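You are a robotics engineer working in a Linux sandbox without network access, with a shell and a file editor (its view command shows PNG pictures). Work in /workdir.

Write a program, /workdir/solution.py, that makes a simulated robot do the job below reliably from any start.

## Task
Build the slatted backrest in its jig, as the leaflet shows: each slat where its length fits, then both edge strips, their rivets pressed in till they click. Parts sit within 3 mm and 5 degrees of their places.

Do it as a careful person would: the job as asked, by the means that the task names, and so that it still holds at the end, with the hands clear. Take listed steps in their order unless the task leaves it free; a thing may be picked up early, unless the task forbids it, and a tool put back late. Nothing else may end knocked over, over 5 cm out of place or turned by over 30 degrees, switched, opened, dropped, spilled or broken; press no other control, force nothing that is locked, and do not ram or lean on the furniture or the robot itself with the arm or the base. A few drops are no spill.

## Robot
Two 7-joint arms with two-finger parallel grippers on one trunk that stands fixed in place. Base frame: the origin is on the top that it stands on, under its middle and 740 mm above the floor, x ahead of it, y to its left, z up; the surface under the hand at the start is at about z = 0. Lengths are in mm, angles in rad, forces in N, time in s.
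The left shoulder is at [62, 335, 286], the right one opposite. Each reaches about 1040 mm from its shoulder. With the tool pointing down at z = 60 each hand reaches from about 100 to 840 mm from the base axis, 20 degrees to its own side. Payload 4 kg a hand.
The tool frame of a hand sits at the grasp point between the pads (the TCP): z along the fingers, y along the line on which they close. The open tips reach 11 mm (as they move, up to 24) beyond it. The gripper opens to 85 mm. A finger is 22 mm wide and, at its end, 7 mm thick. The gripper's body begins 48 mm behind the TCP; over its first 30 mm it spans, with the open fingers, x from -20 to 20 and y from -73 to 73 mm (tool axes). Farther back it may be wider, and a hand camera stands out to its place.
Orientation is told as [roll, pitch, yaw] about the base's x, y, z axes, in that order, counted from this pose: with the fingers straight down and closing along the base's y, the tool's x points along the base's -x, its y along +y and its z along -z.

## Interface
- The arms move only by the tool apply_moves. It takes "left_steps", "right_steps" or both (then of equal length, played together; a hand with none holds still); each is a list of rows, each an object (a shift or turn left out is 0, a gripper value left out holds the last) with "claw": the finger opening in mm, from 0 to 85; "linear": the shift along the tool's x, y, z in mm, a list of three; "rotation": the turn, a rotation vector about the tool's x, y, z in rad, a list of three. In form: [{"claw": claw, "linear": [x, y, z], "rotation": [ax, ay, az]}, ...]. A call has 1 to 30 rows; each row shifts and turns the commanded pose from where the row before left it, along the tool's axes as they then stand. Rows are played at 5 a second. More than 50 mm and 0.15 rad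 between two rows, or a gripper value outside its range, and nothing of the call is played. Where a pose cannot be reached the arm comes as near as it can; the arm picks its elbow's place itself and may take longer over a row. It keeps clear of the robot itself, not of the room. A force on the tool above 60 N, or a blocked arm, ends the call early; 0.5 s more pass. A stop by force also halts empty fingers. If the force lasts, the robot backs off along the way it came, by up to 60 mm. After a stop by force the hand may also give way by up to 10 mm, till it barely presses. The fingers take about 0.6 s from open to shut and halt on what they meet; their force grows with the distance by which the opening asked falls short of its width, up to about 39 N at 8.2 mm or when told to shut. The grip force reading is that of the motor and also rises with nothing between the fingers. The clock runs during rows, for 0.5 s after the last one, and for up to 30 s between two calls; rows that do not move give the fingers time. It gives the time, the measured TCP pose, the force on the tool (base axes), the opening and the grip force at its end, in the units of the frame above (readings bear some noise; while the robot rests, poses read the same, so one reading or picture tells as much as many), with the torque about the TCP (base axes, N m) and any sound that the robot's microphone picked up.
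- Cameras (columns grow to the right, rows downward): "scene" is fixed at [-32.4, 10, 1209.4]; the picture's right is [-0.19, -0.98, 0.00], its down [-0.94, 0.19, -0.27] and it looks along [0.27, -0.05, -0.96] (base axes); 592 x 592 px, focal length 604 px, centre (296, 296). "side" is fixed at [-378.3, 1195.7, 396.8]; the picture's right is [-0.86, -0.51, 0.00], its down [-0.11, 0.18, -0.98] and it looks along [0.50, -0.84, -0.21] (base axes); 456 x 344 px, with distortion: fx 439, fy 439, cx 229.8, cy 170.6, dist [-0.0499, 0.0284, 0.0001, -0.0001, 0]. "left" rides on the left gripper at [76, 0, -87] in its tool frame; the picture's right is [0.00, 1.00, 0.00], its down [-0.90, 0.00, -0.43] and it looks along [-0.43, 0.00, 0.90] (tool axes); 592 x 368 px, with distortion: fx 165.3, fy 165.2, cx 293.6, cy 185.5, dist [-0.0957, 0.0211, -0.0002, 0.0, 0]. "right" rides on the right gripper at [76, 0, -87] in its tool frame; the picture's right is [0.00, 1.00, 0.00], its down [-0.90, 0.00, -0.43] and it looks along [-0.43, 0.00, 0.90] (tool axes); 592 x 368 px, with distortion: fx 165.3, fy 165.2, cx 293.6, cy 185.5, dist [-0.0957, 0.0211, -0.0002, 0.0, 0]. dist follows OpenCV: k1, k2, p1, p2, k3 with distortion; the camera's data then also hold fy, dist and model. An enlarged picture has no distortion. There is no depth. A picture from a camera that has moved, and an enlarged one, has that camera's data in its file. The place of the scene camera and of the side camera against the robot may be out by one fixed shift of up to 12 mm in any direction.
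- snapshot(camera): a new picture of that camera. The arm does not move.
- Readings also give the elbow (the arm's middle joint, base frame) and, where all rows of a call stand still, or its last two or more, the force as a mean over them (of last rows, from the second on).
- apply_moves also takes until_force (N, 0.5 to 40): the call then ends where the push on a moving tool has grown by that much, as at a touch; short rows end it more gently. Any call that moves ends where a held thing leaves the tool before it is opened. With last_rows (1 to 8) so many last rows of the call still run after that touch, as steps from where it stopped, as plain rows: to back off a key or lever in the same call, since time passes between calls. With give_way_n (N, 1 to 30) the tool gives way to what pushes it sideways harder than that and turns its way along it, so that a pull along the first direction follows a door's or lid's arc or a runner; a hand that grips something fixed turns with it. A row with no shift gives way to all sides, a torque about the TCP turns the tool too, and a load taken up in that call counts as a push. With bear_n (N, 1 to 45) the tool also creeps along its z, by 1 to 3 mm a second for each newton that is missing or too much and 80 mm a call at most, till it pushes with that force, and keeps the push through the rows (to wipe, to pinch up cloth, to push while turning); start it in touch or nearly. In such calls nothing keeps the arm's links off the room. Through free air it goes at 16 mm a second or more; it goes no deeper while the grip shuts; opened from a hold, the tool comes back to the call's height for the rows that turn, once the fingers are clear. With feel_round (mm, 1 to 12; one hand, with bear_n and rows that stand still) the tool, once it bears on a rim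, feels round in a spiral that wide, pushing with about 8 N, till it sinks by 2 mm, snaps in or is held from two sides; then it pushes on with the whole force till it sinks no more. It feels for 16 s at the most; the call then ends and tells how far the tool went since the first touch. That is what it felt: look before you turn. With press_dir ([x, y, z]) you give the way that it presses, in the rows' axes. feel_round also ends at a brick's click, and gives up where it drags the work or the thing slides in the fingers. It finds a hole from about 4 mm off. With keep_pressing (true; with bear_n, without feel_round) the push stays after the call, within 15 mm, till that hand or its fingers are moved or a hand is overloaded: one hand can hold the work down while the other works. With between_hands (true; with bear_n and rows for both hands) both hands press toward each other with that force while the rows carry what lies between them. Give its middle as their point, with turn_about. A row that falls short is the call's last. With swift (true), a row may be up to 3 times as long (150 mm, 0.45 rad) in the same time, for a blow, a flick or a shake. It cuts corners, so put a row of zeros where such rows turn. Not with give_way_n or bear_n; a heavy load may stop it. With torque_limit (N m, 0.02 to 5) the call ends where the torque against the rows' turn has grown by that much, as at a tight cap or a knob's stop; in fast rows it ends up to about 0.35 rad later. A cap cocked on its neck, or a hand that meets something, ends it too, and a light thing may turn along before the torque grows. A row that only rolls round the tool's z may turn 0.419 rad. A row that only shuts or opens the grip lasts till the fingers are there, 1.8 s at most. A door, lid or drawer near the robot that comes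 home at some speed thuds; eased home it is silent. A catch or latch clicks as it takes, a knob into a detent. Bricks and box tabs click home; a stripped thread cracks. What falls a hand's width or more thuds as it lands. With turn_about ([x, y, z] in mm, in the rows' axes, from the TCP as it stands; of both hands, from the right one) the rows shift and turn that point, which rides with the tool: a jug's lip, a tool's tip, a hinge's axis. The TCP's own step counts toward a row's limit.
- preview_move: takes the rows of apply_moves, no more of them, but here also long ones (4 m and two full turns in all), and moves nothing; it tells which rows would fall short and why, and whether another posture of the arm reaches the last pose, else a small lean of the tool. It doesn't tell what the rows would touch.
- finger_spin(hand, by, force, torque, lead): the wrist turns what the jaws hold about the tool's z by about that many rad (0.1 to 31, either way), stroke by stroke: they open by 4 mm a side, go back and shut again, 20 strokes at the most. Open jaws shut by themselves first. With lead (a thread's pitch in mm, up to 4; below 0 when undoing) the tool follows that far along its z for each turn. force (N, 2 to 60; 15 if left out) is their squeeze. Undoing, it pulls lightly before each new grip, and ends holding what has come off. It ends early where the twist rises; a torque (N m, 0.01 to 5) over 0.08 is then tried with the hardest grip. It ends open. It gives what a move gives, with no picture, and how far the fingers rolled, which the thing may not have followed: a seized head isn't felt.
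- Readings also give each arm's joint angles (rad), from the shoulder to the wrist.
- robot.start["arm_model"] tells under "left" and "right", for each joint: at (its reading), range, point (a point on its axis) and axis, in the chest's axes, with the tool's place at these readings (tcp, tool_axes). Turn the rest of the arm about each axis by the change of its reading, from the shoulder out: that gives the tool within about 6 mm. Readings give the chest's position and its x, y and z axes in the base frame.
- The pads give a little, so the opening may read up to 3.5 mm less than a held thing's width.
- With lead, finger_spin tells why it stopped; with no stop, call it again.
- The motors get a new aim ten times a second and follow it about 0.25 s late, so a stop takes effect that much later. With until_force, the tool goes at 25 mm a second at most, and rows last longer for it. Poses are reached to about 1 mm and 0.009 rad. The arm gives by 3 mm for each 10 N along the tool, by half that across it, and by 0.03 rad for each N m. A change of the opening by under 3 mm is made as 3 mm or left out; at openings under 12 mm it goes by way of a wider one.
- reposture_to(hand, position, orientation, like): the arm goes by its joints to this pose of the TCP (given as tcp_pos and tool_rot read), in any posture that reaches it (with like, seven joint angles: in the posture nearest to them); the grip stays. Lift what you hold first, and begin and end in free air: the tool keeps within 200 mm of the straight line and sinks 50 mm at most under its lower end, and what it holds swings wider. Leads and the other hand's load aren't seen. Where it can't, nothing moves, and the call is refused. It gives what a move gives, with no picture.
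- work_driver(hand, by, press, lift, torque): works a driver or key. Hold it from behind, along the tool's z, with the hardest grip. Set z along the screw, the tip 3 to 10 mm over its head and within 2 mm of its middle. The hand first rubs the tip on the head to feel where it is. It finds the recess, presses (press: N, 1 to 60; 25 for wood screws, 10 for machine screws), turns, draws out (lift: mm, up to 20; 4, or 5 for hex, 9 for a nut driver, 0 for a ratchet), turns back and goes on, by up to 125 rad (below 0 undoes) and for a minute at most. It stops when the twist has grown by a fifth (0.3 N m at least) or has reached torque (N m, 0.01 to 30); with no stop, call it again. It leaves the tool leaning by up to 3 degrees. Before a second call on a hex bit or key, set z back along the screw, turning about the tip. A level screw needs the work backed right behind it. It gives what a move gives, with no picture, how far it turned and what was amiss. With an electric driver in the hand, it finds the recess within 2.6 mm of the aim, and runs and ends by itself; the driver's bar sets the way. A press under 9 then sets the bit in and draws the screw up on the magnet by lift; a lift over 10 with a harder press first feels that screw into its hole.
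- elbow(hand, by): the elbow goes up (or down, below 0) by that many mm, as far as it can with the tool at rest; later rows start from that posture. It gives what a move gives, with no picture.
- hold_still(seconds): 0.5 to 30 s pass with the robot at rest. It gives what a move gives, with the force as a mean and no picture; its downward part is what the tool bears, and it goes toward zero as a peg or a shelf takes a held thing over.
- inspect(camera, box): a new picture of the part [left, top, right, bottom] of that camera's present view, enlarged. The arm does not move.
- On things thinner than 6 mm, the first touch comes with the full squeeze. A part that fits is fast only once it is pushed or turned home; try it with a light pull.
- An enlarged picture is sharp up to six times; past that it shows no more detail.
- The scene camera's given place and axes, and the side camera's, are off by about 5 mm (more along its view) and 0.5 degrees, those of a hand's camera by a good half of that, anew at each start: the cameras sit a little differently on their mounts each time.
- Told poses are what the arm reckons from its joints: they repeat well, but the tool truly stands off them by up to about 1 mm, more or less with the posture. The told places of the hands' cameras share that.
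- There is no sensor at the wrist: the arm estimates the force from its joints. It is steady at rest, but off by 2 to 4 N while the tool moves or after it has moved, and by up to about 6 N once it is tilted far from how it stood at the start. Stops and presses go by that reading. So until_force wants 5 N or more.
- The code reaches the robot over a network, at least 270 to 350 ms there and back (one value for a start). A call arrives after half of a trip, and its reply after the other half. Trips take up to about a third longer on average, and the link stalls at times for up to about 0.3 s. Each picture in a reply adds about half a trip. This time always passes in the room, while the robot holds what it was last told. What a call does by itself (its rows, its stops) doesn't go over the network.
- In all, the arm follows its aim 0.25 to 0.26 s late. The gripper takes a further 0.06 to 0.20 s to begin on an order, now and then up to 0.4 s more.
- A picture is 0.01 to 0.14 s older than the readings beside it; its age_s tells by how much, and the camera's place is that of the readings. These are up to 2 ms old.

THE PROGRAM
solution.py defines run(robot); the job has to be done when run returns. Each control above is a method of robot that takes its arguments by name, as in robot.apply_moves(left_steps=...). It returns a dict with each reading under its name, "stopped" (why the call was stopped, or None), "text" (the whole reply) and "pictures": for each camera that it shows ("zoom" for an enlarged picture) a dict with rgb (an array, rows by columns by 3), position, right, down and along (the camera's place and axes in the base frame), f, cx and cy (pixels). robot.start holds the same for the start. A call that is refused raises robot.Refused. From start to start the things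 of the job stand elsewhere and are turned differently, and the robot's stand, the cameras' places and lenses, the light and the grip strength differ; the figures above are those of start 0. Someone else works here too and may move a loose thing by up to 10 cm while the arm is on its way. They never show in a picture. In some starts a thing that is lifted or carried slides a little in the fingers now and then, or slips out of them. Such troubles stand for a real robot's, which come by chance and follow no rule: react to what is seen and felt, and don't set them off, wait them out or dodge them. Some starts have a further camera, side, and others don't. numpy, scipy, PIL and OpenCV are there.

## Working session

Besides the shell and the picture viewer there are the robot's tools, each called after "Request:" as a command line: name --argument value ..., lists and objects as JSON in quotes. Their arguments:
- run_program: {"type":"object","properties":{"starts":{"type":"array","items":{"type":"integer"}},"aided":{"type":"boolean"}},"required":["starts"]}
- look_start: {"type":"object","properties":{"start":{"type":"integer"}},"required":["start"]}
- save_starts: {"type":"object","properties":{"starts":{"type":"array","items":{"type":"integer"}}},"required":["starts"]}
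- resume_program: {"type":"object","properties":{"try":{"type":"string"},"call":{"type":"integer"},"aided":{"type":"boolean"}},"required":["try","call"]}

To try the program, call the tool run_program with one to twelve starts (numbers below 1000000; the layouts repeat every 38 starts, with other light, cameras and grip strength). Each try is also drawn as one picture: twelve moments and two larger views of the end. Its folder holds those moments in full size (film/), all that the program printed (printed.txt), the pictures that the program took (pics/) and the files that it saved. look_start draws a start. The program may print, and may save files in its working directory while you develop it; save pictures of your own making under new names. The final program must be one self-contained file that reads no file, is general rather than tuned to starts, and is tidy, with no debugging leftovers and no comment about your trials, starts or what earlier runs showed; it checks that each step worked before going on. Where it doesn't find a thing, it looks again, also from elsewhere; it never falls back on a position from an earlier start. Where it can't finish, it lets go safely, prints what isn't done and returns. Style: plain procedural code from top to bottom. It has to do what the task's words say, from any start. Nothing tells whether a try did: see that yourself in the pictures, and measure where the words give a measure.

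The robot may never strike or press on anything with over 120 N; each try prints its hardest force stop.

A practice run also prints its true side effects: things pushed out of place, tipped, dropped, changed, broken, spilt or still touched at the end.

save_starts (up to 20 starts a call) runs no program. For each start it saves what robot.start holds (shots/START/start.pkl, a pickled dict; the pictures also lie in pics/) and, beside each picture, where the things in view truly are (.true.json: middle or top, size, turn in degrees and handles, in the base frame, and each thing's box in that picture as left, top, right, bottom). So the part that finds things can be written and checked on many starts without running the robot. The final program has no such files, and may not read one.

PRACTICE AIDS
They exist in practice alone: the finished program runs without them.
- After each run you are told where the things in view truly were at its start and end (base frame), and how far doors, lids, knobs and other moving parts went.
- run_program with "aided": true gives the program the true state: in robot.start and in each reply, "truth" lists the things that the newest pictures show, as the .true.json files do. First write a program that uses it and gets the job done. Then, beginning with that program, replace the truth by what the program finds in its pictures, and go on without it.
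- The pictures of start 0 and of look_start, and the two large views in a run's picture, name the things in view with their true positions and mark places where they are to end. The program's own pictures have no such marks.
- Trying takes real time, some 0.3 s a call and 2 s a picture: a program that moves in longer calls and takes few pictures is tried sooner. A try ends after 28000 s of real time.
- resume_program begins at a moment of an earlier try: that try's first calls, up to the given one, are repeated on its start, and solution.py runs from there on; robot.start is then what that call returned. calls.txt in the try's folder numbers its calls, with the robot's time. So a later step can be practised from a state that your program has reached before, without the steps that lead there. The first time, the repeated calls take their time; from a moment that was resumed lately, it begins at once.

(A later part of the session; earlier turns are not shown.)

```bash
cd /workdir; cat src/f_seats.py src/z_run.py; cat dev/hooks.py dev/build.py
```

```text
# -------------------------------------------------------------------------------- slats and strips

def list_seats():
    """The seats of the slats, the strips and the rivets, each with its part's pose in the frame."""
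    def seat(name, shape, local):
        return SimpleNamespace(name=name, shape=shape, local=local, pose=job.frame @ local, clicked=False)

    slats = [seat(f"slat {k + 1}", SLATS[k], pose((POCKET_PITCH * (3 - k), 0, -POCKET_DEPTH), np.pi / 2)) for k in range(7)]
    strips = [seat(f"strip {k + 1}", STRIP, pose((first + second) / 2, heading_of(first - second)))
              for k, (first, second) in enumerate((HOLES[:2], HOLES[2:]))]
    rivets = [seat(f"rivet {k + 1}", RIVET, pose(hole + (STRIP_THICK + HEAD_THICK / 2) * UP, 0, np.pi / 2))
              for k, hole in enumerate(HOLES)]
    return slats, strips, rivets


def sight_bar(hand, shape, guess, goal):
    """Measure a bar and the frame in close pictures of the bar's ends and of those of its goal."""
    pictures = [photograph(hand, np.vstack([bar_end(shape, where, side) for where in (guess, job.frame @ goal)]))
                for side in (-1, 1)]
    roll = 0.02 if job.arm[hand].load is None else 0.002  # A part may slide between the pads, but not roll.
    bar = locate(pictures, shape, guess, (2, 1, 1.5, roll, 0.02, 0.01), 3)
    if not is_sure(bar):
        wide = photograph(hand, apply(guess, shape.points))
        rough = locate([wide], shape, guess, (8, 2, 4, roll, 0.1, 0.02), 14)
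        bar = max(bar, locate(pictures, shape, rough.pose, (2, 1, 1.5, roll, 0.02, 0.01), 3),
                  key=lambda fit: fit.share + 0.3 * fit.ends)
    if bar.share < 0.5:
        raise Setback("the part is not seen where it should be")
    return bar.pose, sight_frame(pictures, job.placed + [bar])


def misfit(shape, where, goal):
    """How far a bar's ends lie from those of its goal, at the most: sideways or along, and above them."""
    ends = box((-shape.length / 2, shape.length / 2), [0], [0])
    errors = apply(where, ends) - apply(goal, ends[::int(np.sign(where[:3, 0] @ goal[:3, 0]) or 1)])
    return abs(errors[:, :2]).max(), errors[:, 2].max()


def is_seated(seat, where):
    """Whether a part with some pose in the frame lies in a seat; a rivet may still stand proud."""
    if seat.shape is RIVET:
        offset = (where - seat.local)[:3, 3]
        return norm(offset[:2]) < 4 and offset[2] < 11 and where[2, 0] < -0.93
    aside, above = misfit(seat.shape, where, seat.local)
    return where[2, 2] > 0.99 and above < 2.5 and aside < (1.4 if seat.shape is STRIP else 2.2)


def line_up(hand, goal):
    """Steer the bar in the hand straight above its goal; gives how far off it was, and its height above it."""
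    arm = job.arm[hand]
    bar, frame = sight_bar(hand, arm.load.shape, arm.tool @ arm.load.pose, goal)
    arm.load.pose, height = inv(arm.tool) @ bar, (inv(frame) @ bar - goal)[2, 3]
    steer(hand, frame @ moved(goal, height * UP) @ inv(arm.load.pose))
    return misfit(arm.load.shape, inv(frame) @ bar, goal)[0], height


def lay_bar(hand, seat, goal):
    """Lower the bar in the hand into its seat, let go of it and check how it lies."""
    arm, shape = job.arm[hand], seat.shape
    _, height = line_up(hand, goal)
    lower(hand, height - (FRAME_RIM if shape is STRIP else POCKET_DEPTH) - 3)
    for shift in [(0, 0, 0), (0, 0, 0), *ring(0.9, 4)]:
        for _ in range(3):
            aside, height = line_up(hand, moved(goal, shift))
            if aside < 1.2:
                break
        above = arm.aim
        touch(hand, height + 5)
        bar, frame = sight_bar(hand, shape, arm.tool @ arm.load.pose, goal)
        arm.load.pose = inv(arm.tool) @ bar
        if is_seated(seat, inv(frame) @ bar):
            break
        slide(hand, moved(above, max(0, arm.aim[2, 3] + 4 - above[2, 3]) * UP))
    else:
        job.missed_at = seat.pose[:3, 3]
        raise Setback("the part does not go into its seat")
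    part = release(hand, 4 if shape is STRIP else 2.5)
    rise(hand, 15, 5)
    part.pose, frame = sight_bar(hand, shape, part.pose, goal)
    if not is_seated(seat, inv(frame) @ part.pose):
        raise Setback("the part does not lie in its seat")
    forget(part)


# ------------------------------------------------------------------------------------------ rivets

def sight_rivet(hand, seat):
    """Measure the rivet in the hand and its hole in one picture; gives the picture and the hole's middle."""
    arm = job.arm[hand]
    strip = min((thing for thing in job.placed if thing.shape is STRIP),
                key=lambda thing: norm(thing.pose[:3, 3] - seat.pose[:3, 3]))
    hole = apply(strip.pose, [np.sign(apply(inv(strip.pose), seat.pose[:3, 3])[0]) * STRIP_HOLE, 0, STRIP_THICK])
    guess = arm.tool @ arm.load.pose
    picture = photograph(hand, np.vstack([apply(guess, RIVET.points), hole + ring(15, 8)]))
    picture.open |= silhouette(picture, RIVET.pieces[1:], guess, 12)
    fits = []
    for slant in (0, 0.25, -0.25, 0.5, -0.5):
        slid = arm.tool @ pose(arm.load.pose[:3, 3], 0, slant) @ pose(-arm.load.pose[:3, 3]) @ arm.load.pose
        fits.append(locate([picture], RIVET, slid, (1.5, 1.5, 1.5, 1e-6, 0.1, 0.1), 3))
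        if fits[-1].share > 0.75:
            break
    rivet = max(fits, key=lambda fit: fit.share)
    if rivet.share < 0.5:
        raise Setback("the rivet does not sit in the fingers as it should")
    arm.load.pose = inv(arm.tool) @ rivet.pose
    seen = locate([picture], STRIP, strip.pose, (1.5, 1.5, 0.01, 0.002, 0.002, 0.005), 3, [rivet])
    return picture, apply(seen.pose @ inv(strip.pose), hole)


def insert_rivet(hand, seat):
    """Stand the rivet in the hand in its hole. A touch beside the hole shows where its tip truly is."""
    arm, tip = job.arm[hand], np.array([HEAD_THICK / 2 + SHANK, 0, 0])
    for height in (15, 6):
        _, hole = sight_rivet(hand, seat)
        rivet = arm.tool @ arm.load.pose
        beside = 7 * unit(arm.tool[:3, 1] * [1, 1, 0])
        beside *= np.sign(beside @ (job.frame[:3, 3] - hole))
        upright = nudge(np.r_[0, 0, 0, np.cross(rivet[:3, 0], -UP)])
        steer(hand, pose(hole + beside + height * UP) @ upright @ pose(-apply(rivet, tip)) @ arm.tool)
    if not touch(hand, 12):
        raise Setback("the rivet's tip does not find the strip")
    surface = arm.tool[2, 3]
    for _ in range(4):
        picture, hole = sight_rivet(hand, seat)
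        standing = ground_points(picture, project(picture, apply(arm.tool @ arm.load.pose, tip)), hole[2])[0]
        target = moved(arm.tool, hole - standing + 2.5 * UP)
        rise(hand, 2.5)
        steer(hand, target)
        touch(hand, 2.5 + 12)
        if surface - arm.tool[2, 3] > 4.5:
            break
    else:
        raise Setback("the rivet does not go into its hole")
    part = release(hand, 8)
    part.pose = pose(hole + 5.5 * UP, 0, np.pi / 2)
    slide(hand, moved(arm.aim, 10 * UP - 15 * arm.aim[:3, 2]), 6)
    lift_clear(hand)
    if locate([photograph(hand, hole + ring(25, 4))], RIVET, part.pose, (3, 0.7, 0.7, 1e-6, 0.05, 0.05), 4).share < 0.6:
        raise Setback("the rivet does not stand in its hole")
    forget(part)


def press_rivet(seat):
    """Push a rivet that stands in its hole home with the shut finger tips, till it clicks."""
    top = seat.pose[:3, 3] + (HEAD_THICK / 2 + DOME) * UP
    options = [SimpleNamespace(cost=4 * abs(lean), hand=hand, tool=tool_pose(top, heading, lean) @ pose((0, 0, -tip_reach(0))))
               for hand in job.calibrated for heading in np.arange(16) * np.pi / 8 for lean in (0, 0.18, -0.18, 0.36, -0.36)]
    maps = obstacles(seat)
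    job.attempt = push = cheapest(options, lambda option, allowed: pose_cost(option.hand, option.tool, 0, None, maps))
    if push is None:
        raise Setback("no hand reaches the rivet")
    hand, arm = push.hand, job.arm[push.hand]
    lift_clear(hand)
    set_fingers(hand, 0)
    travel(hand, hover_over(hand, push.tool, moving_cloud(hand, 0, None), maps.travel))
    clicks = job.clicks
    lower(hand, arm.tool[2, 3] - push.tool[2, 3] - 12)
    idle = note(job.robot.hold_still(seconds=0.5))[hand + "_contact_force"][2]
    touch(hand, 16)
    for _ in range(16):
        if job.clicks > clicks or arm.force[2] - idle > 49:
            break
        slide(hand, moved(arm.aim, -2.5 * UP), rest=1)
    slide(hand, moved(arm.aim, (arm.tool[2, 3] - arm.aim[2, 3] + 15) * UP), 6)
    if job.clicks == clicks:
        raise Setback("the rivet did not click")
    seat.clicked = True
# ---------------------------------------------------------------------------------------- the job

def begin(robot):
    """Raise both hands, map the table, find the frame, calibrate the cameras and list the parts."""
    vars(job).update(robot=robot, arm={hand: SimpleNamespace(load=None) for hand in HANDS}, camera={}, table_tone={},
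                     mount={hand: np.eye(4) for hand in HANDS}, calibrated=[], frame=None, jig={}, loose=[], placed=[],
                     attempt=None, setbacks=[], missed_at=None, blanks=[], parking=False, clicks=0,
                     stands=list(SHOULDER.values()), table=np.zeros((MAP_SIZE[1] // 4, MAP_SIZE[0] // 4), np.uint8))
    note(robot.start)
    pictures = []
    for hand in HANDS:
        arm = job.arm[hand]
        arm.aim = arm.tool
        job.camera[hand] = inv(arm.tool) @ told_pose(robot.start["pictures"][hand])
        job.stands.append(arm.tool[:3, 3])
        rise(hand, max(0, 340 - arm.tool[2, 3]), 30)
        pictures.append(photograph(hand))
    map_room(pictures)
    job.frame = find_frame(pictures)
    pictures = []
    for x in (330, 440):
        pictures += scan_table(x, 427)
        job.frame = find_frame(pictures)
        if job.frame is not None:
            break
    else:
        raise Setback("the frame is nowhere to be seen")
    find_parts(pictures)
    map_room([])
    for hand in HANDS[::-1] * 2:
        if hand not in job.calibrated and norm((job.frame[:3, 3] - SHOULDER[hand])[:2]) < 720:
            with contextlib.suppress(Setback):
                calibrate(hand)
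    if not job.calibrated:
        raise Setback("no camera could be calibrated")
    job.loose = []
    find_parts(pictures)
    map_room([])


def fill_seat(seat):
    """Fetch a part for a seat. Put it in, or first lay it down where it can be gripped better."""
    seat.pose = job.frame @ seat.local
    thing = min(search(seat.shape), key=lambda thing: (thing.shape is not seat.shape,
                                                       norm(middle_of(thing) - seat.pose[:3, 3]) - 300 * thing.share))
    on_frame = norm((middle_of(thing) - job.frame[:3, 3])[:2]) < 150
    if not is_sure(thing) or (thing.shape is not RIVET and (thing.pose[2, 2] < 0.99 or on_frame)):
        thing = examine(thing)
    if thing.shape is not seat.shape:
        raise Setback("it is another slat")
    if is_seated(seat, inv(job.frame) @ thing.pose):
        forget(thing)
        job.placed.append(seat)
        return
    maps = obstacles(thing)
    grip = best_grip(thing, seating_grips(thing), maps, seat)
    if grip is None or grip.total > 6:
        grip = best_grip(thing, shifting_grips(thing), maps)
        if grip is None:
            thing.ends = 0.0
            job.blanks.append(middle_of(thing))
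            raise Setback("no hand gets a grip on the part")
        take(thing, grip)
        set_down(grip.hand)
        return
    take(thing, grip)
    hand, load = grip.hand, job.arm[grip.hand].load
    job.attempt = seating = best_seating(hand, load, seat, maps)
    travel(hand, hover_over(hand, seating.tool, moving_cloud(hand, load.shape.width, load), maps.travel))
    if seat.shape is RIVET:
        insert_rivet(hand, seat)
    else:
        lay_bar(hand, seat, seating.goal)
    seat.pose = job.frame @ seat.local
    job.placed.append(seat)


def review(seats):
    """Look over bars that were put in their seats; those that are seen there no longer count as missing."""
    pictures = look_twice(apply(job.frame, ring(60, 4)), 300, apply(job.frame, frame_outline(-10, 0)))
    frame = sight_frame(pictures, job.placed)
    for seat in seats:
        fit = locate(pictures, seat.shape, frame @ seat.local, (2, 2, 2, 0.02, 0.01, 0.01), 3)
        aside, above = misfit(seat.shape, inv(frame) @ fit.pose, seat.local)
        if fit.share < 0.5 or aside > 2.5 or above > 4:
            job.placed = [other for other in job.placed if other is not seat]
            job.missed_at = seat.pose[:3, 3]


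def recover():
    """After a setback: remember the pose that failed, lay down what is held and lift the hands."""
    for hand in HANDS * 3:
        if job.attempt is not None:
            job.setbacks.append(job.attempt)
            job.attempt = None
        with contextlib.suppress(Setback):
            lift_clear(hand)
            if job.arm[hand].load is not None:
                set_down(hand)


def work_through(seats, is_done, step):
    """Repeat a step on the first seat that is not done, with a limited number of tries for each."""
    for seat in seats:
        trouble = "the part could not be gripped well"
        for _ in range(18):
            if is_done(seat):
                break
            job.attempt = None
            try:
                step(seat)
            except Setback as setback:
                trouble = setback
                recover()
        if not is_done(seat):
            raise Setback(f"{seat.name}: {trouble}")


def is_filled(seat):
    return any(thing is seat for thing in job.placed)


def lay_all(seats):
    """Put bars in their seats, and go on only once they are all seen to lie there."""
    for _ in range(3):
        work_through(seats, is_filled, fill_seat)
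        with contextlib.suppress(Setback):
            review(seats)
        if all(map(is_filled, seats)):
            return
    raise Setback("the parts do not stay in their seats")


def stand_clear(hand):
    """Lay down on the spot what the hand may still hold, and raise it well above the work."""
    arm = job.arm[hand]
    with contextlib.suppress(Setback):
        if arm.load is not None:
            lower(hand, arm.tool[2, 3])
            release(hand, 8)
    lift_clear(hand)
    if arm.tool[2, 3] < 200:
        rise(hand, 80)


def run(robot):
    slats = strips = rivets = []
    try:
        begin(robot)
        slats, strips, rivets = list_seats()
        lay_all(slats)
        lay_all(strips)
        work_through(rivets, is_filled, fill_seat)
        work_through(rivets, lambda seat: seat.clicked, press_rivet)
        print("The backrest is built.")
    except (Setback, robot.Refused) as setback:
        undone = [seat.name for seat in slats + strips if not is_filled(seat)] + [seat.name for seat in rivets if not seat.clicked]
        print(f"The backrest is not finished ({setback}). Not done: {', '.join(undone) or 'all of it'}.")
    for hand in HANDS:
        stand_clear(hand)
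# ---- development hooks (not part of the final program)
import pickle as _pk, time as _time
np.set_printoptions(precision=2, suppress=True, linewidth=190)
_log = open('log.txt', 'a'); _n = [0]
def log(*a):
    print(*a, file=_log, flush=True)
def desc(T): return np.r_[T[:3, 3], np.degrees(Rotation.from_matrix(T[:3, :3]).as_euler('ZYX'))]
_develop = develop
def develop(hand, shot, tool, opening):
    p = _develop(hand, shot, tool, opening); p.n = _n[0]; _n[0] += 1
    ok, jpg = cv2.imencode('.png', shot['rgb'][..., ::-1])
    _pk.dump(dict({k: v for k, v in shot.items() if k != 'rgb'}, png=jpg, hand=hand, tool=tool, opening=opening, mount=job.mount[hand],
                  tone=job.table_tone[hand], cal=hand in job.calibrated), open(f'p{p.n:03d}.pkl', 'wb'))
    return p
_note = note
def note(reply):
    _note(reply); job.now = reply.get('time_s', getattr(job, 'now', 0))
    extra = [l for l in reply.get('text', '').split('\n') if l and not l.startswith(('stops so far', 'left_', 'right_', 'chest', 'time', 'right joints', 'left joints', 'zoom'))]
    if extra and 'zoom' not in reply.get('pictures', {}): log('   reply', job.now, extra)
    return reply
def _wrap(name, after=None):
    f = globals()[name]
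    def g(*a, **k):
        t = _time.process_time()
        try: r = f(*a, **k)
        except Setback as e:
            log('!!', name, 'Setback:', e, 'pic', _n[0], 't', job.now); raise
        if after: after(r, _time.process_time() - t, *a, **k)
        return r
    globals()[name] = g
def _name(sh): return 'rivet' if sh is RIVET else 'strip' if sh is STRIP else 'frame' if sh is FRAME else f'slat{[s is sh for s in SLATS].index(True)}'
def _parts(r, t, *a, **k):
    for x in job.loose: log('  part', _name(x.shape), desc(x.pose), round(getattr(x, 'share', -1), 2), round(getattr(x, 'ends', -1), 2))
    _save()
def _save():
    cv2.imwrite('room.png', np.clip(np.maximum(height_map(0), 0)[::2, ::2] ** 0.5 * 12, 0, 255).astype(np.uint8))
    _pk.dump(dict(table=job.table, stands=job.stands, frame=job.frame, mount=job.mount, tone=job.table_tone, camera=job.camera, calibrated=job.calibrated,
                  loose=[(_name(x.shape), x.pose) for x in job.loose], placed=[(_name(x.shape), x.pose) for x in job.placed],
                  lens={h: {k: v for k, v in job.robot.start['pictures'][h].items()} for h in HANDS}), open(f'state{_n[0]:03d}.pkl', 'wb'))
_wrap('find_parts', _parts)
_wrap('find_frame', lambda r, t, *a: log('frame', None if r is None else desc(r), round(t, 1)))
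_wrap('calibrate', lambda r, t, h: log('calibrated', h, desc(job.mount[h]), 'frame', desc(job.frame)))
_wrap('look', lambda r, t, *a, **k: log(' look', r.hand, 'pic', r.n, desc(r.tool), job.arm[r.hand].joints, 'cpu', round(t, 1), 't', job.now))
_wrap('plan', lambda r, t, h, *a: (r is None or len(r) > 1 or t > 1) and log('  plan', h, r and [desc(x[0]).round() for x in r], round(t, 1)))
_wrap('travel')
def _fmt(o): return None if o is None else f"{o.hand} cost {o.cost:.1f}/{o.total:.1f} {desc(o.tool)} open {getattr(o,'opening',0):.0f}"
_locate = locate
def locate(pictures, shape, guess, spread, reach, hidden_by=()):
    r = _locate(pictures, shape, guess, spread, reach, hidden_by)
    _fits.append(([p.n for p in pictures], _name(shape), guess, r.pose, r.share, r.ends))
    if getattr(job, 'verbose', 0) and shape is not FRAME: log('    fit', _name(shape), 'pics', [p.n for p in pictures], desc(r.pose), 'moved', desc(inv(guess) @ r.pose), f'{r.share:.2f}/{r.ends:.2f}')
    return r
_fits = []
def _verbose(name, level):
    f = globals()[name]
    def g(*a, **k):
        old, job.verbose = getattr(job, 'verbose', 0), level
        try: return f(*a, **k)
        finally: job.verbose = old
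    globals()[name] = g
for _f in ('review', 'look_again', 'sight_bar', 'sight_rivet', 'insert_rivet'): _verbose(_f, 1)
_wrap('examine', lambda r, t, x: log('examined', _name(r.shape), desc(r.pose), f'{r.share:.2f}/{r.ends:.2f}', 'cpu', round(t, 1)))
_wrap('take', lambda r, t, x, g: log('took', _name(x.shape), _fmt(g), 'width', job.arm[g.hand].opening, job.arm[g.hand].squeeze, 't', job.now))
_wrap('set_down', lambda r, t, h: log('set down', _fmt(job.attempt), desc(job.loose[-1].pose), 'cpu', round(t, 1), 't', job.now))
_wrap('misfit', lambda r, t, sh, a, b: log('   misfit', np.array(r), desc(inv(b) @ a)))
_wrap('touch', lambda r, t, h, d: log('   touch', r, job.arm[h].tool[:3, 3], job.arm[h].force))
_wrap('press_rivet', lambda r, t, s: log('pressed', s.name, _fmt(job.attempt), 't', job.now))
_wrap('review', lambda r, t, s: log('reviewed', [x.name for x in s if not is_filled(x)]))
_wrap('sight_frame', lambda r, t, *a: log('   frame', desc(r), round(t, 1)))
_press = press_rivet
def press_rivet(seat):
    log('== press', seat.name, 'pic', _n[0], 'call', _calls[0], 't', job.now); _snap()
    try: _press(seat)
    except Setback as e:
        log('!!!!', seat.name, e); _events.append(f'press {seat.name}: {e}')
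        if sum(e.startswith('press') for e in _events) > 5: raise _Abort()
        raise
_fill = fill_seat
def fill_seat(seat):
    if sum(e.startswith(seat.name) for e in _events) >= 7 or _calls[0] > 1300: raise _Abort()
    log('==', seat.name, 'pic', _n[0], 'call', _calls[0], 't', job.now); _snap()
    try: _fill(seat)
    except Setback as e:
        log('!!!!', seat.name, e, 'pic', _n[0], 't', job.now); _events.append(f'{seat.name}: {e}'); raise
_events = []; _calls = [0]
class _Abort(Exception): pass
def _snap():
    _save(); _pk.dump(_fits, open('fits.pkl', 'wb'))
    d = {k: v for k, v in vars(job).items() if k not in ('robot', 'room', 'room_for_links', 'attempt', 'loose', 'placed', 'setbacks')}
    d.update(loose=[dict(vars(x), shape=_name(x.shape)) for x in job.loose], placed=[x.name for x in job.placed],
             setbacks=[SimpleNamespace(hand=x.hand, tool=x.tool) for x in job.setbacks], lens=job.robot.start['pictures'], n=_n[0])
    _pk.dump(d, open(f'job{_calls[0]:04d}.pkl', 'wb'))
class _Count:
    def __init__(s, r): s.__dict__['r'] = r
    def __getattr__(s, k):
        v = getattr(s.r, k)
        if k in ('start', 'Refused'): return v
        def g(*a, **kw):
            _calls[0] += 1
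            try: return v(*a, **kw)
            except s.r.Refused as e: log('   refused', k, str(e)[:200]); raise
        return g
_run = run
def run(robot):
    t = _time.time()
    try: _run(_Count(robot))
    except _Abort: print('ABORTED')
    finally:
        _snap(); print('events', '; '.join(e.replace('the part ', '').replace(' out of the fingers', '')[:40] for e in _events), 'clicks', job.clicks, round(_time.time() - t), 's real', round(_time.process_time()), 'cpu')
import sys,glob
parts=sorted(glob.glob('/workdir/src/?_*.py'))
text='\n\n'.join(open(f).read() for f in parts)
for f in sys.argv[1:]: text+='\n\n'+open(f'/workdir/dev/{f}.py').read()
compile(text,'solution.py','exec'); open('/workdir/solution.py','w').write(text); print(len(text.split('\n')),'lines')
```

```bash
cd /workdir; cat dev/ed.py dev/off.py dev/l.sh dev/g.py dev/x4.py; ls; ls tries | tail -30
```

```text
import glob
def sub(old, new):
    hits=[f for f in sorted(glob.glob('/workdir/src/?_*.py')) if old in open(f).read()]
    assert len(hits)==1 and open(hits[0]).read().count(old)==1, (hits, old)
    t=open(hits[0]).read(); open(hits[0],'w').write(t.replace(old,new))
def redef(name, text):
    import re
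    for f in sorted(glob.glob('/workdir/src/?_*.py')):
        t=open(f).read(); m=re.search(r'^def '+name+r'\(.*?(?=\n\n\n\S|\Z)',t,re.S|re.M)
        if m:
            new=t[:m.start()]+text.strip('\n')+t[m.end():]
            new=re.sub(r'\n{4,}','\n\n\n',new).rstrip('\n')+'\n'; open(f,'w').write(new); return
    raise KeyError(name)
import pickle,sys,glob
for f in sorted(glob.glob('/workdir/src/?_*.py')): exec(compile(open(f).read(),f,'exec'))
np.set_printoptions(precision=2,suppress=True,linewidth=170)
job.mount={h:np.eye(4) for h in HANDS}; job.table_tone={}; job.calibrated=set()
def rundir(run): return (glob.glob(f'/workdir/runs/{run}')+glob.glob(f'/workdir/runs/{run}*'))[0]
def pic(run,n):
    p=pickle.load(open(f'{rundir(run)}/p{n:03d}.pkl','rb')); p['rgb']=cv2.imdecode(p['png'],1)[...,::-1]; h=p['hand']
    job.mount[h]=p['mount']; job.table_tone[h]=p['tone']
    (job.calibrated.add if p['cal'] else job.calibrated.discard)(h)
    r=develop(h,p,p['tool'],p['opening']); r.n=n; return r
def overlay(pic,items=(),hand=False):
    im=(255*(pic.rgb/255.)**0.7).astype(np.uint8).copy()
    if hand: cv2.drawContours(im,cv2.findContours(pic.open.copy(),cv2.RETR_LIST,cv2.CHAIN_APPROX_NONE)[0],-1,(255,255,0),1)
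    for sh,T in items:
        _,uv,n,lip=visible_edges(pic,sh,view_of(pic)@T,pic.open)
        for (u,v),l in zip(uv,lip): cv2.circle(im,(int(u*16),int(v*16)),10,(255,0,255) if l else (255,0,0),-1,cv2.LINE_AA,4)
    cv2.putText(im,str(getattr(pic,'n','')),(4,18),0,0.6,(255,255,0),2)
    return im
def classes(pic):
    c=pic.colours; return np.clip(sum(c[k][...,None]*np.array(v) for k,v in dict(table=(0,140,0),wood=(200,130,30),strip=(0,200,255),slat=(255,255,255),dark=(120,0,120)).items()),0,255).astype(np.uint8)
def show(L,n=3,name='a',k=1.0):
    H=max(x.shape[0] for x in L); W=max(x.shape[1] for x in L)
    L=[np.pad(x,((0,H-x.shape[0]),(0,W-x.shape[1]),(0,0))) for x in L]; n=min(n,len(L)); L=L+[L[0]*0]*(-len(L)%n)
    im=np.vstack([np.hstack(L[i:i+n]) for i in range(0,len(L),n)])
    if k!=1: im=cv2.resize(im,None,fx=k,fy=k,interpolation=cv2.INTER_AREA)
    cv2.imwrite(f'/workdir/view/{name}.png',im[...,::-1])
def desc(T): return np.r_[T[:3,3],np.degrees(Rotation.from_matrix(T[:3,:3]).as_euler('ZYX'))]
import re,json
def shape_named(n): return RIVET if n=='rivet' else STRIP if n=='strip' else SLATS[int(n[4])]
def name_of(sh): return 'rivet' if sh is RIVET else 'strip' if sh is STRIP else f'slat{[s is sh for s in SLATS].index(True)}'
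def state(run,n=None):
    fs=sorted(glob.glob(rundir(run)+'/state*.pkl')); fs=[f for f in fs if n is None or int(f[-7:-4])<=n]
    d=pickle.load(open(fs[-1],'rb'))
    vars(job).update(table=d['table'],stands=d['stands'],frame=d['frame'],mount=d['mount'],table_tone=d['tone'],camera=d['camera'],calibrated=set(d['calibrated']),
        loose=[SimpleNamespace(shape=shape_named(a),pose=b) for a,b in d['loose']],placed=[SimpleNamespace(shape=shape_named(a),pose=b) for a,b in d['placed']],setbacks=[],missed_at=None,parking=False)
    map_room([]); return d
def pics(run,ns,keep=True):
    m,c=dict(job.mount),set(job.calibrated); P=[pic(run,n) for n in ns]
    if keep: job.mount,job.calibrated=m,c
    return P
def survey_ns(run):
    t=open(rundir(run)+'/log.txt').read(); t=t[:t.index('  part')]; return [int(x) for x in re.findall(r'pic (\d+)',t)]
def truth(s):
    T={}
    for f in sorted(glob.glob(f'/workdir/shots/{s%38}/pics/*.true.json')):
        for t in json.load(open(f))['things']:
            if 'centre' in t: T[(t['name'],tuple(np.round(t['centre'])))]=t
    return list(T.values())
def load(run,call=None):
    fs=sorted(glob.glob(rundir(run)+'/job*.pkl')); fs=[f for f in fs if call is None or int(f[-8:-4])<=call]
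    d=pickle.load(open(fs[-1],'rb')); vars(job).update(d); job.calibrated=set(d['calibrated']); job.attempt=None
    job.loose=[SimpleNamespace(**dict(x,shape=shape_named(x['shape']))) for x in d['loose']]
    seats=sum(list_seats(),[]); job.placed=[s for s in seats if s.name in d['placed']]; map_room([]); job.seats=seats
    return d
def jigs(run):
    job.jig={}
    for h,v in re.findall(r'calibrated (\w+) .*frame \[(.*)\]',open(rundir(run)+'/log.txt').read()):
        v=np.array(v.split(),float); job.jig[h]=pose(v[:3],*np.radians(v[3:]))
def load_pic(run,n):
    fs=[f for f in sorted(glob.glob(rundir(run)+'/job*.pkl'))]; best=None
    for f in fs:
        if pickle.load(open(f,'rb'))['n']<=n: best=f
    d=load(run,int(best[-8:-4])); jigs(run); return d
#!/bin/bash
# l.sh RUN FROM_PATTERN N : compact log
awk -v p="$2" '$0 ~ p {f=1} f' /workdir/runs/$1/log.txt | grep -v "${4:-^ look\|changed by as much\|^   frame}" | sed 's/moved \[[^]]*\]//; s/array//g; s/  */ /g' | cut -c1-170 | head -${3:-40}
exec(open('/workdir/dev/off.py').read())
# python dev/g.py RUN:pics ... : best logged fit of each shape on the pictures
L=[]
for arg in sys.argv[1:]:
    run,rest=arg.split(':'); F=pickle.load(open(rundir(run)+'/fits.pkl','rb'))
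    for a in rest.split(','):
        for n in range(int(a.split('-')[0]),int(a.split('-')[-1])+1):
            best={}
            for ps,name,g,T,sh,e in F:
                k=name[:4]
                if n in ps and (k not in best or sh+0.3*e>=best[k][0]): best[k]=(sh+0.3*e,name,T,sh,e)
            print(run,n,[(b[1],desc(b[2]).round(1).tolist(),round(b[3],2),round(b[4],2)) for b in best.values() if b[1]!='frame'])
            L.append(overlay(pic(run,n),[(FRAME if b[1]=='frame' else shape_named(b[1]),b[2]) for b in best.values()]))
show(L,2 if len(L)<=4 else 3,k=1 if len(L)<=6 else 0.85)
def run(robot):
    vars(job).update(robot=robot, arm={hand: SimpleNamespace(load=None) for hand in HANDS}, clicks=0)
    note(robot.start); note(robot.hold_still(seconds=0.5))
    h = 'left'; arm = job.arm[h]
    def P(r): return pose(r[:3], *np.radians(r[3:]))
    def go(J, tag):
        _, tcp, ax = arm_places(h, J[None]); T = np.eye(4); T[:3, :3] = ax[0]; T[:3, 3] = tcp[0]
        t, J0 = job.now, arm.joints
        try: a = note(robot.reposture_to(hand=h, position=T[:3, 3].tolist(), like=(SIGNS[h] * J).tolist(), orientation=Rotation.from_matrix((T @ FLIP)[:3, :3]).as_euler("xyz").tolist()))
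        except robot.Refused: print(tag, 'REFUSED', desc(T).round()); return False
        if 'start' not in tag: print(tag, 'ok', desc(T).round(), f'{job.now - t - 3.6 * abs(arm.joints - J0).max():.1f} off {abs(arm.joints - J).max():.2f} dq {abs(arm.joints - J0).max():.2f}', arm.opening, a['stopped'])
        return True
    J0 = posture(h, P([166, 87, 90, -79, 0, 180])); J1 = posture(h, P([445, 225, 66, -60, -34, 180]))
    d = np.array([0.3, -0.4, 0, 0, 0, 0, 0]); J0, J1 = J0 + d, J1 + d
    go(J0, 'start')
    for s in (0.35, 0.5, 0.65, 0.8, 0.5, 0.2, 0.5, 1, 0.5, 0): go(J0 + s * (J1 - J0), f'{s}')
    B = np.array([-0.2, 0.2, 0, 2.3, 0, 0.5, 0])
    for name, a, b in (('flex', [0, 0, 0, 0, 0, 0, 0], [0, 0, 0, 0, 0, -1, 0]), ('twist', [0, 0, 0, 0, -0.75, 0, 0], [0, 0, 0, 0, 0.75, 0, 0]), ('twist big', [0, 0, 0, 0, 0, 0, 1], [0, 0, 0, 0, 2.5, 0, -1.5]),
                       ('neg twist', [0, 0, 0, 0, 0, -1, 0], [0, 0, 0, 0, 1.4, -1, 0]), ('swing', [-0.7, 0, 0, -0.3, 0, 0.5, 0], [1.0, 0, 0, -0.3, 0, 0.5, 0]), ('both', [0, 0, 0, 0, 0, 0, 0], [0, 0, 0, 0, 1.5, -1, 0])):
        if not go(B + a, name + ' start'): go(B + [0, 0, 0, 0, 0, -0.5, 0], 'start'); go(B + a, name + ' start')
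        go(B + b, name)
dev
pics
runs
shots
solution.py
src
start0
viewls: cannot access 'tries': No such file or directory
```

```bash
cd /workdir; ls dev runs; head -c 1500 dev/resume*.py 2>/dev/null; grep -n "^==\|^!!!!\|set down\|^took\|^examined" runs/022_start0/log.txt | cut -c1-170 | head -60
```

```text
dev:
build.py
col.py
core0.py
ed.py
f.py
g.py
geo1.pkl
geo1.py
geo2.py
geo3.py
hooks.py
kin0.py
l.sh
layout.py
lib0.py
lib1.py
mont.py
off.py
r1.py
t1.py
t2.py
t3.py
t4.py
t5.py
t6.py
t7.py
t8.py
t9.py
truth.py
v.py
vis0.py
x1.py
x2.py
x3.py
x4.py

runs:
003_start27
004_start0
005_start0
006_start14
007_start14
008_start14
009_start14
010_start0
010_start14
010_start2
010_start3
011_start14
012_start14
013_start14
014_start14
015_start14
016_start14
017_start0
017_start27
018_start1
018_start13
018_start14
018_start2
018_start3
018_start35
019_start0
019_start2
020_start0
021_start0
021_start14
021_start2
022_start0
022_start1
022_start13
022_start14
022_start16
022_start2
022_start27
022_start9
023_start9
024_start9
025_start9
026_start9
027_start9
028_start9
029_start9
030_start9
44:== slat 1 pic 16 call 36 t 112.1
47:took slat0 right cost 0.2/0.2 [ 367.1  -289.68   45.22   -0.      0.    180.  ] open 33 width 20.0 38.9 t 130.9
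62:== slat 2 pic 26 call 60 t 148.5
65:took slat1 left cost 0.4/0.4 [375.23 322.71  45.21   1.41   0.   180.  ] open 28 width 20.0 38.9 t 167.0
80:== slat 3 pic 36 call 91 t 195.3
85:!!!! slat 3 the part slipped out of the fingers pic 38 t 214.4
86:== slat 3 pic 38 call 104 t 214.4
104:examined slat2 [ 335.27 -422.49   10.3     7.      0.    -90.  ] 0.85/0.59 cpu 0.9
107:took slat2 right cost 1.7/1.7 [ 346.7  -397.94   28.32    7.     17.19  180.  ] open 19 width 7.6 38.4 t 251.4
109:set down right cost 6.1/6.1 [ 585.   -295.     34.21    0.      8.59 -116.97] open 0 [ 571.81 -286.37    7.08  -15.3     0.99  -28.26] cpu 1.2 t 274.0
110:== slat 3 pic 44 call 131 t 274.0
129:examined slat2 [ 556.86 -194.51   10.3    17.46    0.     90.  ] 0.87/0.65 cpu 0.5
132:took slat2 right cost 1.4/1.4 [ 555.39 -219.06   29.16   17.46    0.    180.  ] open 19 width 7.6 39.1 t 306.3
134:set down right cost 5.7/5.7 [ 130.    -85.     34.53 -120.     -0.    122.7 ] open 0 [ 121.27  -91.3     6.01 -119.78   -0.8    32.53] cpu 2.8 t 327.4
135:== slat 3 pic 50 call 158 t 327.4
158:examined slat2 [ 143.16 -105.24   10.3    58.29    0.    -90.  ] 0.82/0.91 cpu 0.6
160:!!!! slat 3 no hand gets a grip on the part pic 54 t 349.3
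161:== slat 3 pic 54 call 168 t 349.3
165:!!!! slat 3 the part does not lie where it was seen pic 56 t 356.2
166:== slat 3 pic 56 call 172 t 356.2
188:!!!! slat 3 the part does not lie where it was seen pic 60 t 371.4
189:== slat 3 pic 60 call 180 t 371.4
228:!!!! slat 3 the part does not lie where it was seen pic 70 t 428.0
229:== slat 3 pic 70 call 202 t 428.0
249:!!!! slat 3 the part does not lie where it was seen pic 74 t 443.7
250:== slat 3 pic 74 call 210 t 443.7
270:!!!! slat 3 the part does not lie where it was seen pic 78 t 461.3
```

```bash
cd /workdir; head -30 dev/x3.py dev/x2.py; sed -n 86,175p runs/022_start0/log.txt | grep -v "changed by as much" | cut -c1-170; ls runs/022_start0/film runs/022_start0/*.png; sed -n 100,112p runs/022_start0/calls.txt | cut -c1-200
```

```text
==> dev/x3.py <==
def run(robot):
    job.robot=robot; job.arm={h:SimpleNamespace(load=None) for h in HANDS}; job.clicks=0; note(robot.start)
    rng=np.random.default_rng(0)
    for h,T in (('right',tool_pose((360,-28,160),-np.pi/2)),('right',tool_pose((250,-170,160),-1.2,-0.5))):
        a=job.arm[h]
        note(robot.reposture_to(hand=h,position=T[:3,3].tolist(),like=(SIGNS[h]*posture(h,T)).tolist(),orientation=Rotation.from_matrix((T@FLIP)[:3,:3]).as_euler('xyz').tolist())); a.aim=T
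        def err(s):
            log(s,a.tool[:3,3]-a.aim[:3,3],1000*Rotation.from_matrix(a.tool[:3,:3]@a.aim[:3,:3].T).as_rotvec())
        err('reposture'); slide(h,a.aim,rest=3); err('rest')
        for k in range(8): slide(h,moved(a.aim,[0.3,0,0])); err('x+0.3')
        slide(h,a.aim,rest=3); err('rest')
        for k in range(6): slide(h,a.aim@pose(heading=0.002)); err('yaw+2')
        for k in range(5):
            g=moved(a.aim,np.r_[rng.normal(0,0.6,2),0])@nudge(np.r_[0,0,0,rng.normal(0,0.003,3)])
            slide(h,moved(g,4*UP)); err('up4'); slide(h,g); err('  down4')
        for k in range(4):
            g=moved(a.aim,np.r_[rng.normal(0,0.6,2),0])@nudge(np.r_[0,0,0,rng.normal(0,0.003,3)])
            slide(h,moved(g,6*UP)); err('up6'); slide(h,g,1.2,until_force=6); err('  slow')
        slide(h,a.aim,rest=3); err('rest')

==> dev/x2.py <==
def run(robot):
    t=_time.time(); begin(robot); print(len(job.loose), 'things', round(_time.time()-t), 's real', job.now)
== slat 3 pic 38 call 104 t 214.4
 look right pic 38 [ 259.8  -429.6   313.     22.38    0.29  179.89] [-0.43 -0.19 -0.02  2.01 -0.01  1.33 -0.84] cpu 0.2 t 218.5
 look right pic 39 [ 381.4  -527.8   312.7    -0.09    0.   -179.89] [-0.55  0.17 -0.01  1.65  0.    1.32 -0.56] cpu 0.2 t 221.3
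  part slat2 [ 333.48 -424.04   10.3     7.3     0.    -90.  ] 0.88 0.72
  part slat5 [ 337.23 -340.68    0.3   177.36    0.      0.  ] 0.82 0.97
  part strip [ 421.18 -502.26    0.3    30.84    0.      0.  ] 1.0 1.0
  part slat6 [364.05 254.54   0.3  176.41   0.     0.  ] 0.78 0.97
  part slat3 [370.99 209.81   0.3    0.13   0.     0.  ] 0.78 0.97
  part slat4 [356.68 360.49   0.3  179.69   0.     0.  ] 0.8 0.97
  part strip [419.76 426.     0.3   11.91   0.     0.  ] 0.8 0.97
  part rivet [ 256.19 -265.12   14.64   52.57    0.      0.  ] 0.48 0.0
  part rivet [ 306.19 -213.87    6.95    7.97    0.      0.  ] 0.47 0.0
  part rivet [ 226.19 -239.66    6.95  150.48    0.      0.  ] 0.43 0.0
  part rivet [ 158.04 -262.95    6.95  129.99    0.      0.  ] 0.5 0.0
  part rivet [ 240.31 -192.92   25.78   18.73    0.      0.  ] 0.42 0.0
  part rivet [ 274.61 -177.47   31.4    17.76    0.      0.  ] 0.4 0.0
 look right pic 40 [ 302.2  -479.9   183.3    67.18   -0.23 -179.89] [-0.6   0.13  0.04  2.18 -0.    0.84 -1.73] cpu 0.2 t 228.1
 look right pic 41 [ 448.6  -484.9   182.4    90.1     0.   -179.89] [-0.4   0.4   0.02  1.79 -0.01  0.96 -1.94] cpu 0.2 t 230.8
examined slat2 [ 335.27 -422.49   10.3     7.      0.    -90.  ] 0.85/0.59 cpu 0.9
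   misfit [516.46  -6.03] [-408.23   50.97   -6.03  -82.62    0.    -90.  ]
    fit slat2 pics [42, 43] [ 335.68 -422.72    8.87    7.1    -0.11  -90.9 ] moved [ 0.38  1.43 -0.27 -0.11 -0.1  -0.9 ] 0.89/0.64
took slat2 right cost 1.7/1.7 [ 346.7  -397.94   28.32    7.     17.19  180.  ] open 19 width 7.6 38.4 t 251.4
  plan right [array([ 347., -398.,  147.,    7.,   17., -180.]), array([ 585., -295.,   74.,    0.,    9., -117.])] 0.3
set down right cost 6.1/6.1 [ 585.   -295.     34.21    0.      8.59 -116.97] open 0 [ 571.81 -286.37    7.08  -15.3     0.99  -28.26] cpu 1.2 t 274.0
== slat 3 pic 44 call 131 t 274.0
 look right pic 44 [ 544.4  -350.2   313.4    67.59   -0.11  179.89] [-0.04  0.42 -0.01  1.29  0.01  1.42 -1.23] cpu 0.2 t 277.8
 look right pic 45 [ 446.4  -228.6   313.1    89.99   -0.06  179.83] [ 0.23  0.22  0.03  1.58 -0.01  1.33 -1.31] cpu 0.2 t 280.4
  part slat2 [ 556.06 -194.18   12.65   17.21   -0.06   97.92] 0.8 0.77
  part slat5 [ 338.52 -341.88    0.3   177.45    0.      0.  ] 0.92 0.98
  part strip [ 421.18 -502.26    0.3    30.84    0.      0.  ] 1.0 1.0
  part slat6 [364.05 254.54   0.3  176.41   0.     0.  ] 0.78 0.97
  part slat3 [370.99 209.81   0.3    0.13   0.     0.  ] 0.78 0.97
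  part slat4 [356.68 360.49   0.3  179.69   0.     0.  ] 0.8 0.97
  part strip [419.76 426.     0.3   11.91   0.     0.  ] 0.8 0.97
  part rivet [ 310.8  -219.68   15.85   46.85    0.      0.  ] 0.48 0.0
  part rivet [ 272.93 -177.77   31.4    21.25    0.      0.  ] 0.43 0.0
  part rivet [ 259.8  -272.05    6.95   64.13    0.      0.  ] 0.49 0.0
  part rivet [ 227.54 -235.89    6.95  167.86    0.      0.  ] 0.48 0.0
  part rivet [ 152.43 -260.89    6.95   19.65    0.      0.  ] 0.5 0.0
  part rivet [ 240.31 -192.92   25.78   18.73    0.      0.  ] 0.42 0.0
  part slat2 [ 571.81 -286.37    7.08  -15.3     0.99  -28.26] 1.0 0.0
 look right pic 46 [ 560.7  -284.2   183.6    89.87   -0.06  179.89] [ 0.09  0.56  0.    1.5   0.    1.08 -1.48] cpu 0.2 t 283.6
 look right pic 47 [ 472.4  -278.9   184.5   112.39   -0.17  179.89] [ 0.09  0.39  0.04  1.8  -0.01  0.95 -1.83] cpu 0.2 t 286.4
examined slat2 [ 556.86 -194.51   10.3    17.46    0.     90.  ] 0.87/0.65 cpu 0.5
   misfit [287.29  -6.03] [-178.78 -169.09   -6.03  -72.16    0.     90.  ]
    fit slat2 pics [48, 49] [ 557.74 -193.72    7.84   17.68   -0.11   90.45] moved [ 1.08 -2.46 -0.49  0.11  0.22  0.45] 0.86/0.50
took slat2 right cost 1.4/1.4 [ 555.39 -219.06   29.16   17.46    0.    180.  ] open 19 width 7.6 39.1 t 306.3
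  plan right [array([ 318., -270.,  130.,  -76.,    0.,  180.]), array([ 130.,  -85.,   99., -120.,   -0.,  123.]), array([ 130.,  -85.,   74., -120.,   -0.,  123.])] 2.0
set down right cost 5.7/5.7 [ 130.    -85.     34.53 -120.     -0.    122.7 ] open 0 [ 121.27  -91.3     6.01 -119.78   -0.8    32.53] cpu 2.8 t 327.4
== slat 3 pic 50 call 158 t 327.4
 look left pic 50 [ 168.6   -33.6   312.6  -134.91    0.11 -180.  ] [-1.25  0.18 -0.03  1.64  0.01  1.32  1.07] cpu 0.4 t 337.6
 look left pic 51 [  57.9    69.3   312.9  -157.43   -0.17 -179.77] [-1.52 -0.1  -0.05  1.94 -0.01  1.3   1.18] cpu 0.2 t 340.1
  part slat2 [ 143.27 -105.46   10.3    58.34    0.    -90.  ] 1.0 0.97
  part slat5 [ 339.63 -338.38    0.3   176.48    0.      0.  ] 0.92 0.95
  part strip [ 421.18 -502.26    0.3    30.84    0.      0.  ] 1.0 1.0
  part slat6 [364.05 254.54   0.3  176.41   0.     0.  ] 0.78 0.97
  part slat3 [370.99 209.81   0.3    0.13   0.     0.  ] 0.78 0.97
  part slat4 [356.68 360.49   0.3  179.69   0.     0.  ] 0.8 0.97
  part strip [419.76 426.     0.3   11.91   0.     0.  ] 0.8 0.97
  part rivet [202.41 -23.99  11.64  44.01   0.     0.  ] 0.45 0.0
  part rivet [ 156.02 -257.56    6.95   44.64    0.      0.  ] 0.5 0.0
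  part rivet [ 224.89 -233.91    6.95  170.56    0.      0.  ] 0.49 0.0
  part rivet [ 260.45 -271.77    6.95   85.45    0.      0.  ] 0.48 0.0
  part rivet [ 310.39 -218.49    6.95   83.06    0.      0.  ] 0.45 0.0
  part rivet [ 415.51 -132.61   31.78   78.31    0.      0.  ] 0.39 0.0
  part rivet [ 272.93 -177.77   31.4    21.25    0.      0.  ] 0.43 0.0
  part rivet [ 240.31 -192.92   25.78   18.73    0.      0.  ] 0.42 0.0
  part slat2 [ 571.81 -286.37    7.08  -15.3     0.99  -28.26] 1.0 0.0
  part slat2 [ 121.27  -91.3     6.01 -119.78   -0.8    32.53] 1.0 0.0
  plan left [array([ 170.,    8.,  220., -161.,    0., -180.]), array([207., -98., 183., 180.,   0., 180.])] 0.1
 look left pic 52 [206.7  -97.7  183.5  180.    -0.23 179.89] [-1.26  0.46  0.03  1.68 -0.02  1.    1.92] cpu 0.3 t 346.7
 look left pic 53 [ 207.3    19.6   183.4  -179.89   -0.17 -179.89] [-1.13  0.24  0.01  2.02 -0.01  0.88  2.02] cpu 0.2 t 349.3
examined slat2 [ 143.16 -105.24   10.3    58.29    0.    -90.  ] 0.82/0.91 cpu 0.6
   misfit [309.75  -6.03] [-92.26 245.19  -6.03 -31.33   0.   -90.  ]
!!!! slat 3 no hand gets a grip on the part pic 54 t 349.3
== slat 3 pic 54 call 168 t 349.3
 look left pic 54 [ 190.3   -87.6   190.9  -179.89   -0.23  179.83] [-1.24  0.43 -0.04  1.71  0.02  1.01  1.86] cpu 0.2 t 353.5
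 look left pic 55 [ 190.6    30.    191.7  -179.89   -0.17 -179.94] [-1.1   0.2  -0.06  2.05  0.01  0.89  1.97] cpu 0.2 t 356.2
!! examine Setback: the part does not lie where it was seen pic 56 t 356.2
!!!! slat 3 the part does not lie where it was seen pic 56 t 356.2
== slat 3 pic 56 call 172 t 356.2
 look left pic 56 [ 184.8   -58.8   312.8  -157.71    0.11 -179.77] [-1.26  0.24  0.    1.56  0.    1.34  1.49] cpu 0.2 t 360.2
 look left pic 57 [  57.9    69.4   312.8  -157.6     0.11 -180.  ] [-1.53 -0.1  -0.04  1.94 -0.    1.31  1.18] cpu 0.2 t 362.9
  part slat2 [ 143.35 -105.57   10.3    58.33    0.    -90.  ] 1.0 0.98
  part slat5 [ 339.82 -338.97    0.3   176.46    0.      0.  ] 0.86 0.95
  part strip [ 421.18 -502.26    0.3    30.84    0.      0.  ] 1.0 1.0
  part slat6 [364.05 254.54   0.3  176.41   0.     0.  ] 0.78 0.97
  part slat3 [370.99 209.81   0.3    0.13   0.     0.  ] 0.78 0.97
  part slat4 [356.68 360.49   0.3  179.69   0.     0.  ] 0.8 0.97
  part strip [419.76 426.     0.3   11.91   0.     0.  ] 0.8 0.97
runs/022_start0/film.png
runs/022_start0/room.png

runs/022_start0/film:
00_0s.png
01_41s.png
02_69s.png
03_104s.png
04_131s.png
05_155s.png
06_191s.png
07_228s.png
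08_274s.png
09_340s.png
10_408s.png
11_462s.png
100 209.1 s apply_moves
101 210.1 s apply_moves
102 211.6 s apply_moves
103 213.0 s apply_moves
104 214.4 s apply_moves
105 218.5 s reposture_to
106 218.8 s inspect
107 221.3 s reposture_to
108 221.6 s inspect
109 228.1 s reposture_to
110 228.4 s inspect
111 230.8 s reposture_to
112 231.1 s inspect
```

```bash
cd /workdir; grep -n "^==\|^!!!!\|set down\|^took\|^examined\|part slat" runs/022_start14/log.txt | cut -c1-130 | sed -n 20,75p; python dev/g.py 022_start14:62-65
```

```text
82:took slat2 right cost 0.2/0.2 [ 368.03 -390.04   45.2     0.18    0.    180.  ] open 33 width 20.0 42.3 t 219.1
98:== slat 4 pic 46 call 129 t 245.6
101:took slat3 right cost 0.2/0.2 [257.91 210.11  45.19  12.14   0.   180.  ] open 33 width 20.0 42.0 t 260.9
116:== slat 5 pic 56 call 152 t 280.5
121:!!!! slat 5 the part does not lie where it was seen pic 58 t 287.9
122:== slat 5 pic 58 call 157 t 287.9
125:  part slat4 [410.17 320.1    0.3    3.84   0.     0.  ] 0.79 0.98
126:  part slat6 [461.3  271.36   0.3    0.4    0.     0.  ] 0.81 0.96
128:  part slat5 [ 339.87 -340.74    0.3   174.35    0.      0.  ] 0.8 0.96
139:took slat4 left cost 0.2/0.2 [422.15 320.9   45.18   3.84   0.   180.  ] open 33 width 20.0 42.0 t 311.6
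143:!!!! slat 5 the part slipped out of the fingers pic 62 t 317.5
144:== slat 5 pic 62 call 172 t 317.5
147:  part slat6 [459.63 274.91   0.3    0.52   0.     0.  ] 0.73 0.76
149:  part slat5 [ 339.87 -340.74    0.3   174.35    0.      0.  ] 0.8 0.96
151:  part slat5 [399.67 155.41  43.86   3.2    0.83 179.15] 0.69 0.46
160:examined slat5 [ 401.81  154.14   38.23    3.15    0.2  -179.76] 0.87/0.48 cpu 1.4
161:!!!! slat 5 it is another slat pic 66 t 337.2
162:== slat 5 pic 66 call 181 t 337.2
165:examined slat5 [ 401.64  154.04   38.39    3.17    0.16 -179.75] 0.86/0.41 cpu 1.3
166:!!!! slat 5 it is another slat pic 68 t 343.2
167:== slat 5 pic 68 call 185 t 343.2
171:!!!! slat 5 the part does not lie where it was seen pic 70 t 349.3
172:== slat 5 pic 70 call 189 t 349.3
176:  part slat6 [459.63 274.91   0.3    0.52   0.     0.  ] 0.73 0.76
177:  part slat5 [ 339.87 -340.74    0.3   174.35    0.      0.  ] 0.8 0.96
179:  part slat5 [400.85 154.44  41.87   3.15   0.74 179.73] 0.7 0.41
190:!!!! slat 5 the part does not lie where it was seen pic 74 t 361.5
191:== slat 5 pic 74 call 197 t 361.5
194:  part slat6 [461.13 271.27   0.3    0.46   0.     0.  ] 0.75 0.96
196:  part slat5 [ 339.87 -340.74    0.3   174.35    0.      0.  ] 0.8 0.96
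211:  part slat5 [ 339.65 -340.62    0.3   174.34    0.      0.  ] 0.78 0.96
212:  part slat6 [461.78 273.88   0.3    0.34   0.     0.  ] 0.96 0.98
225:  part slat5 [ 339.97 -340.32    0.3   174.33    0.      0.  ] 0.85 0.95
238:  part slat6 [461.57 273.48   0.3    0.32   0.     0.  ] 0.97 0.97
239:  part slat5 [ 339.66 -340.62    0.3   174.35    0.      0.  ] 0.78 0.96
247:!!!! slat 5 the part is nowhere to be seen pic 94 t 468.3
022_start14 62 [('slat6', [460.7, 274.9, -2.6, 0.5, 0.2, -1.2], np.float64(0.75), np.float64(0.96))]
022_start14 63 [('slat6', [460.7, 274.9, -2.6, 0.5, 0.2, -1.2], np.float64(0.75), np.float64(0.96))]
022_start14 64 [('slat5', [401.8, 154.1, 38.2, 3.2, 0.2, -179.8], np.float64(0.87), np.float64(0.48))]
022_start14 65 [('slat5', [401.8, 154.1, 38.2, 3.2, 0.2, -179.8], np.float64(0.87), np.float64(0.48))]
```

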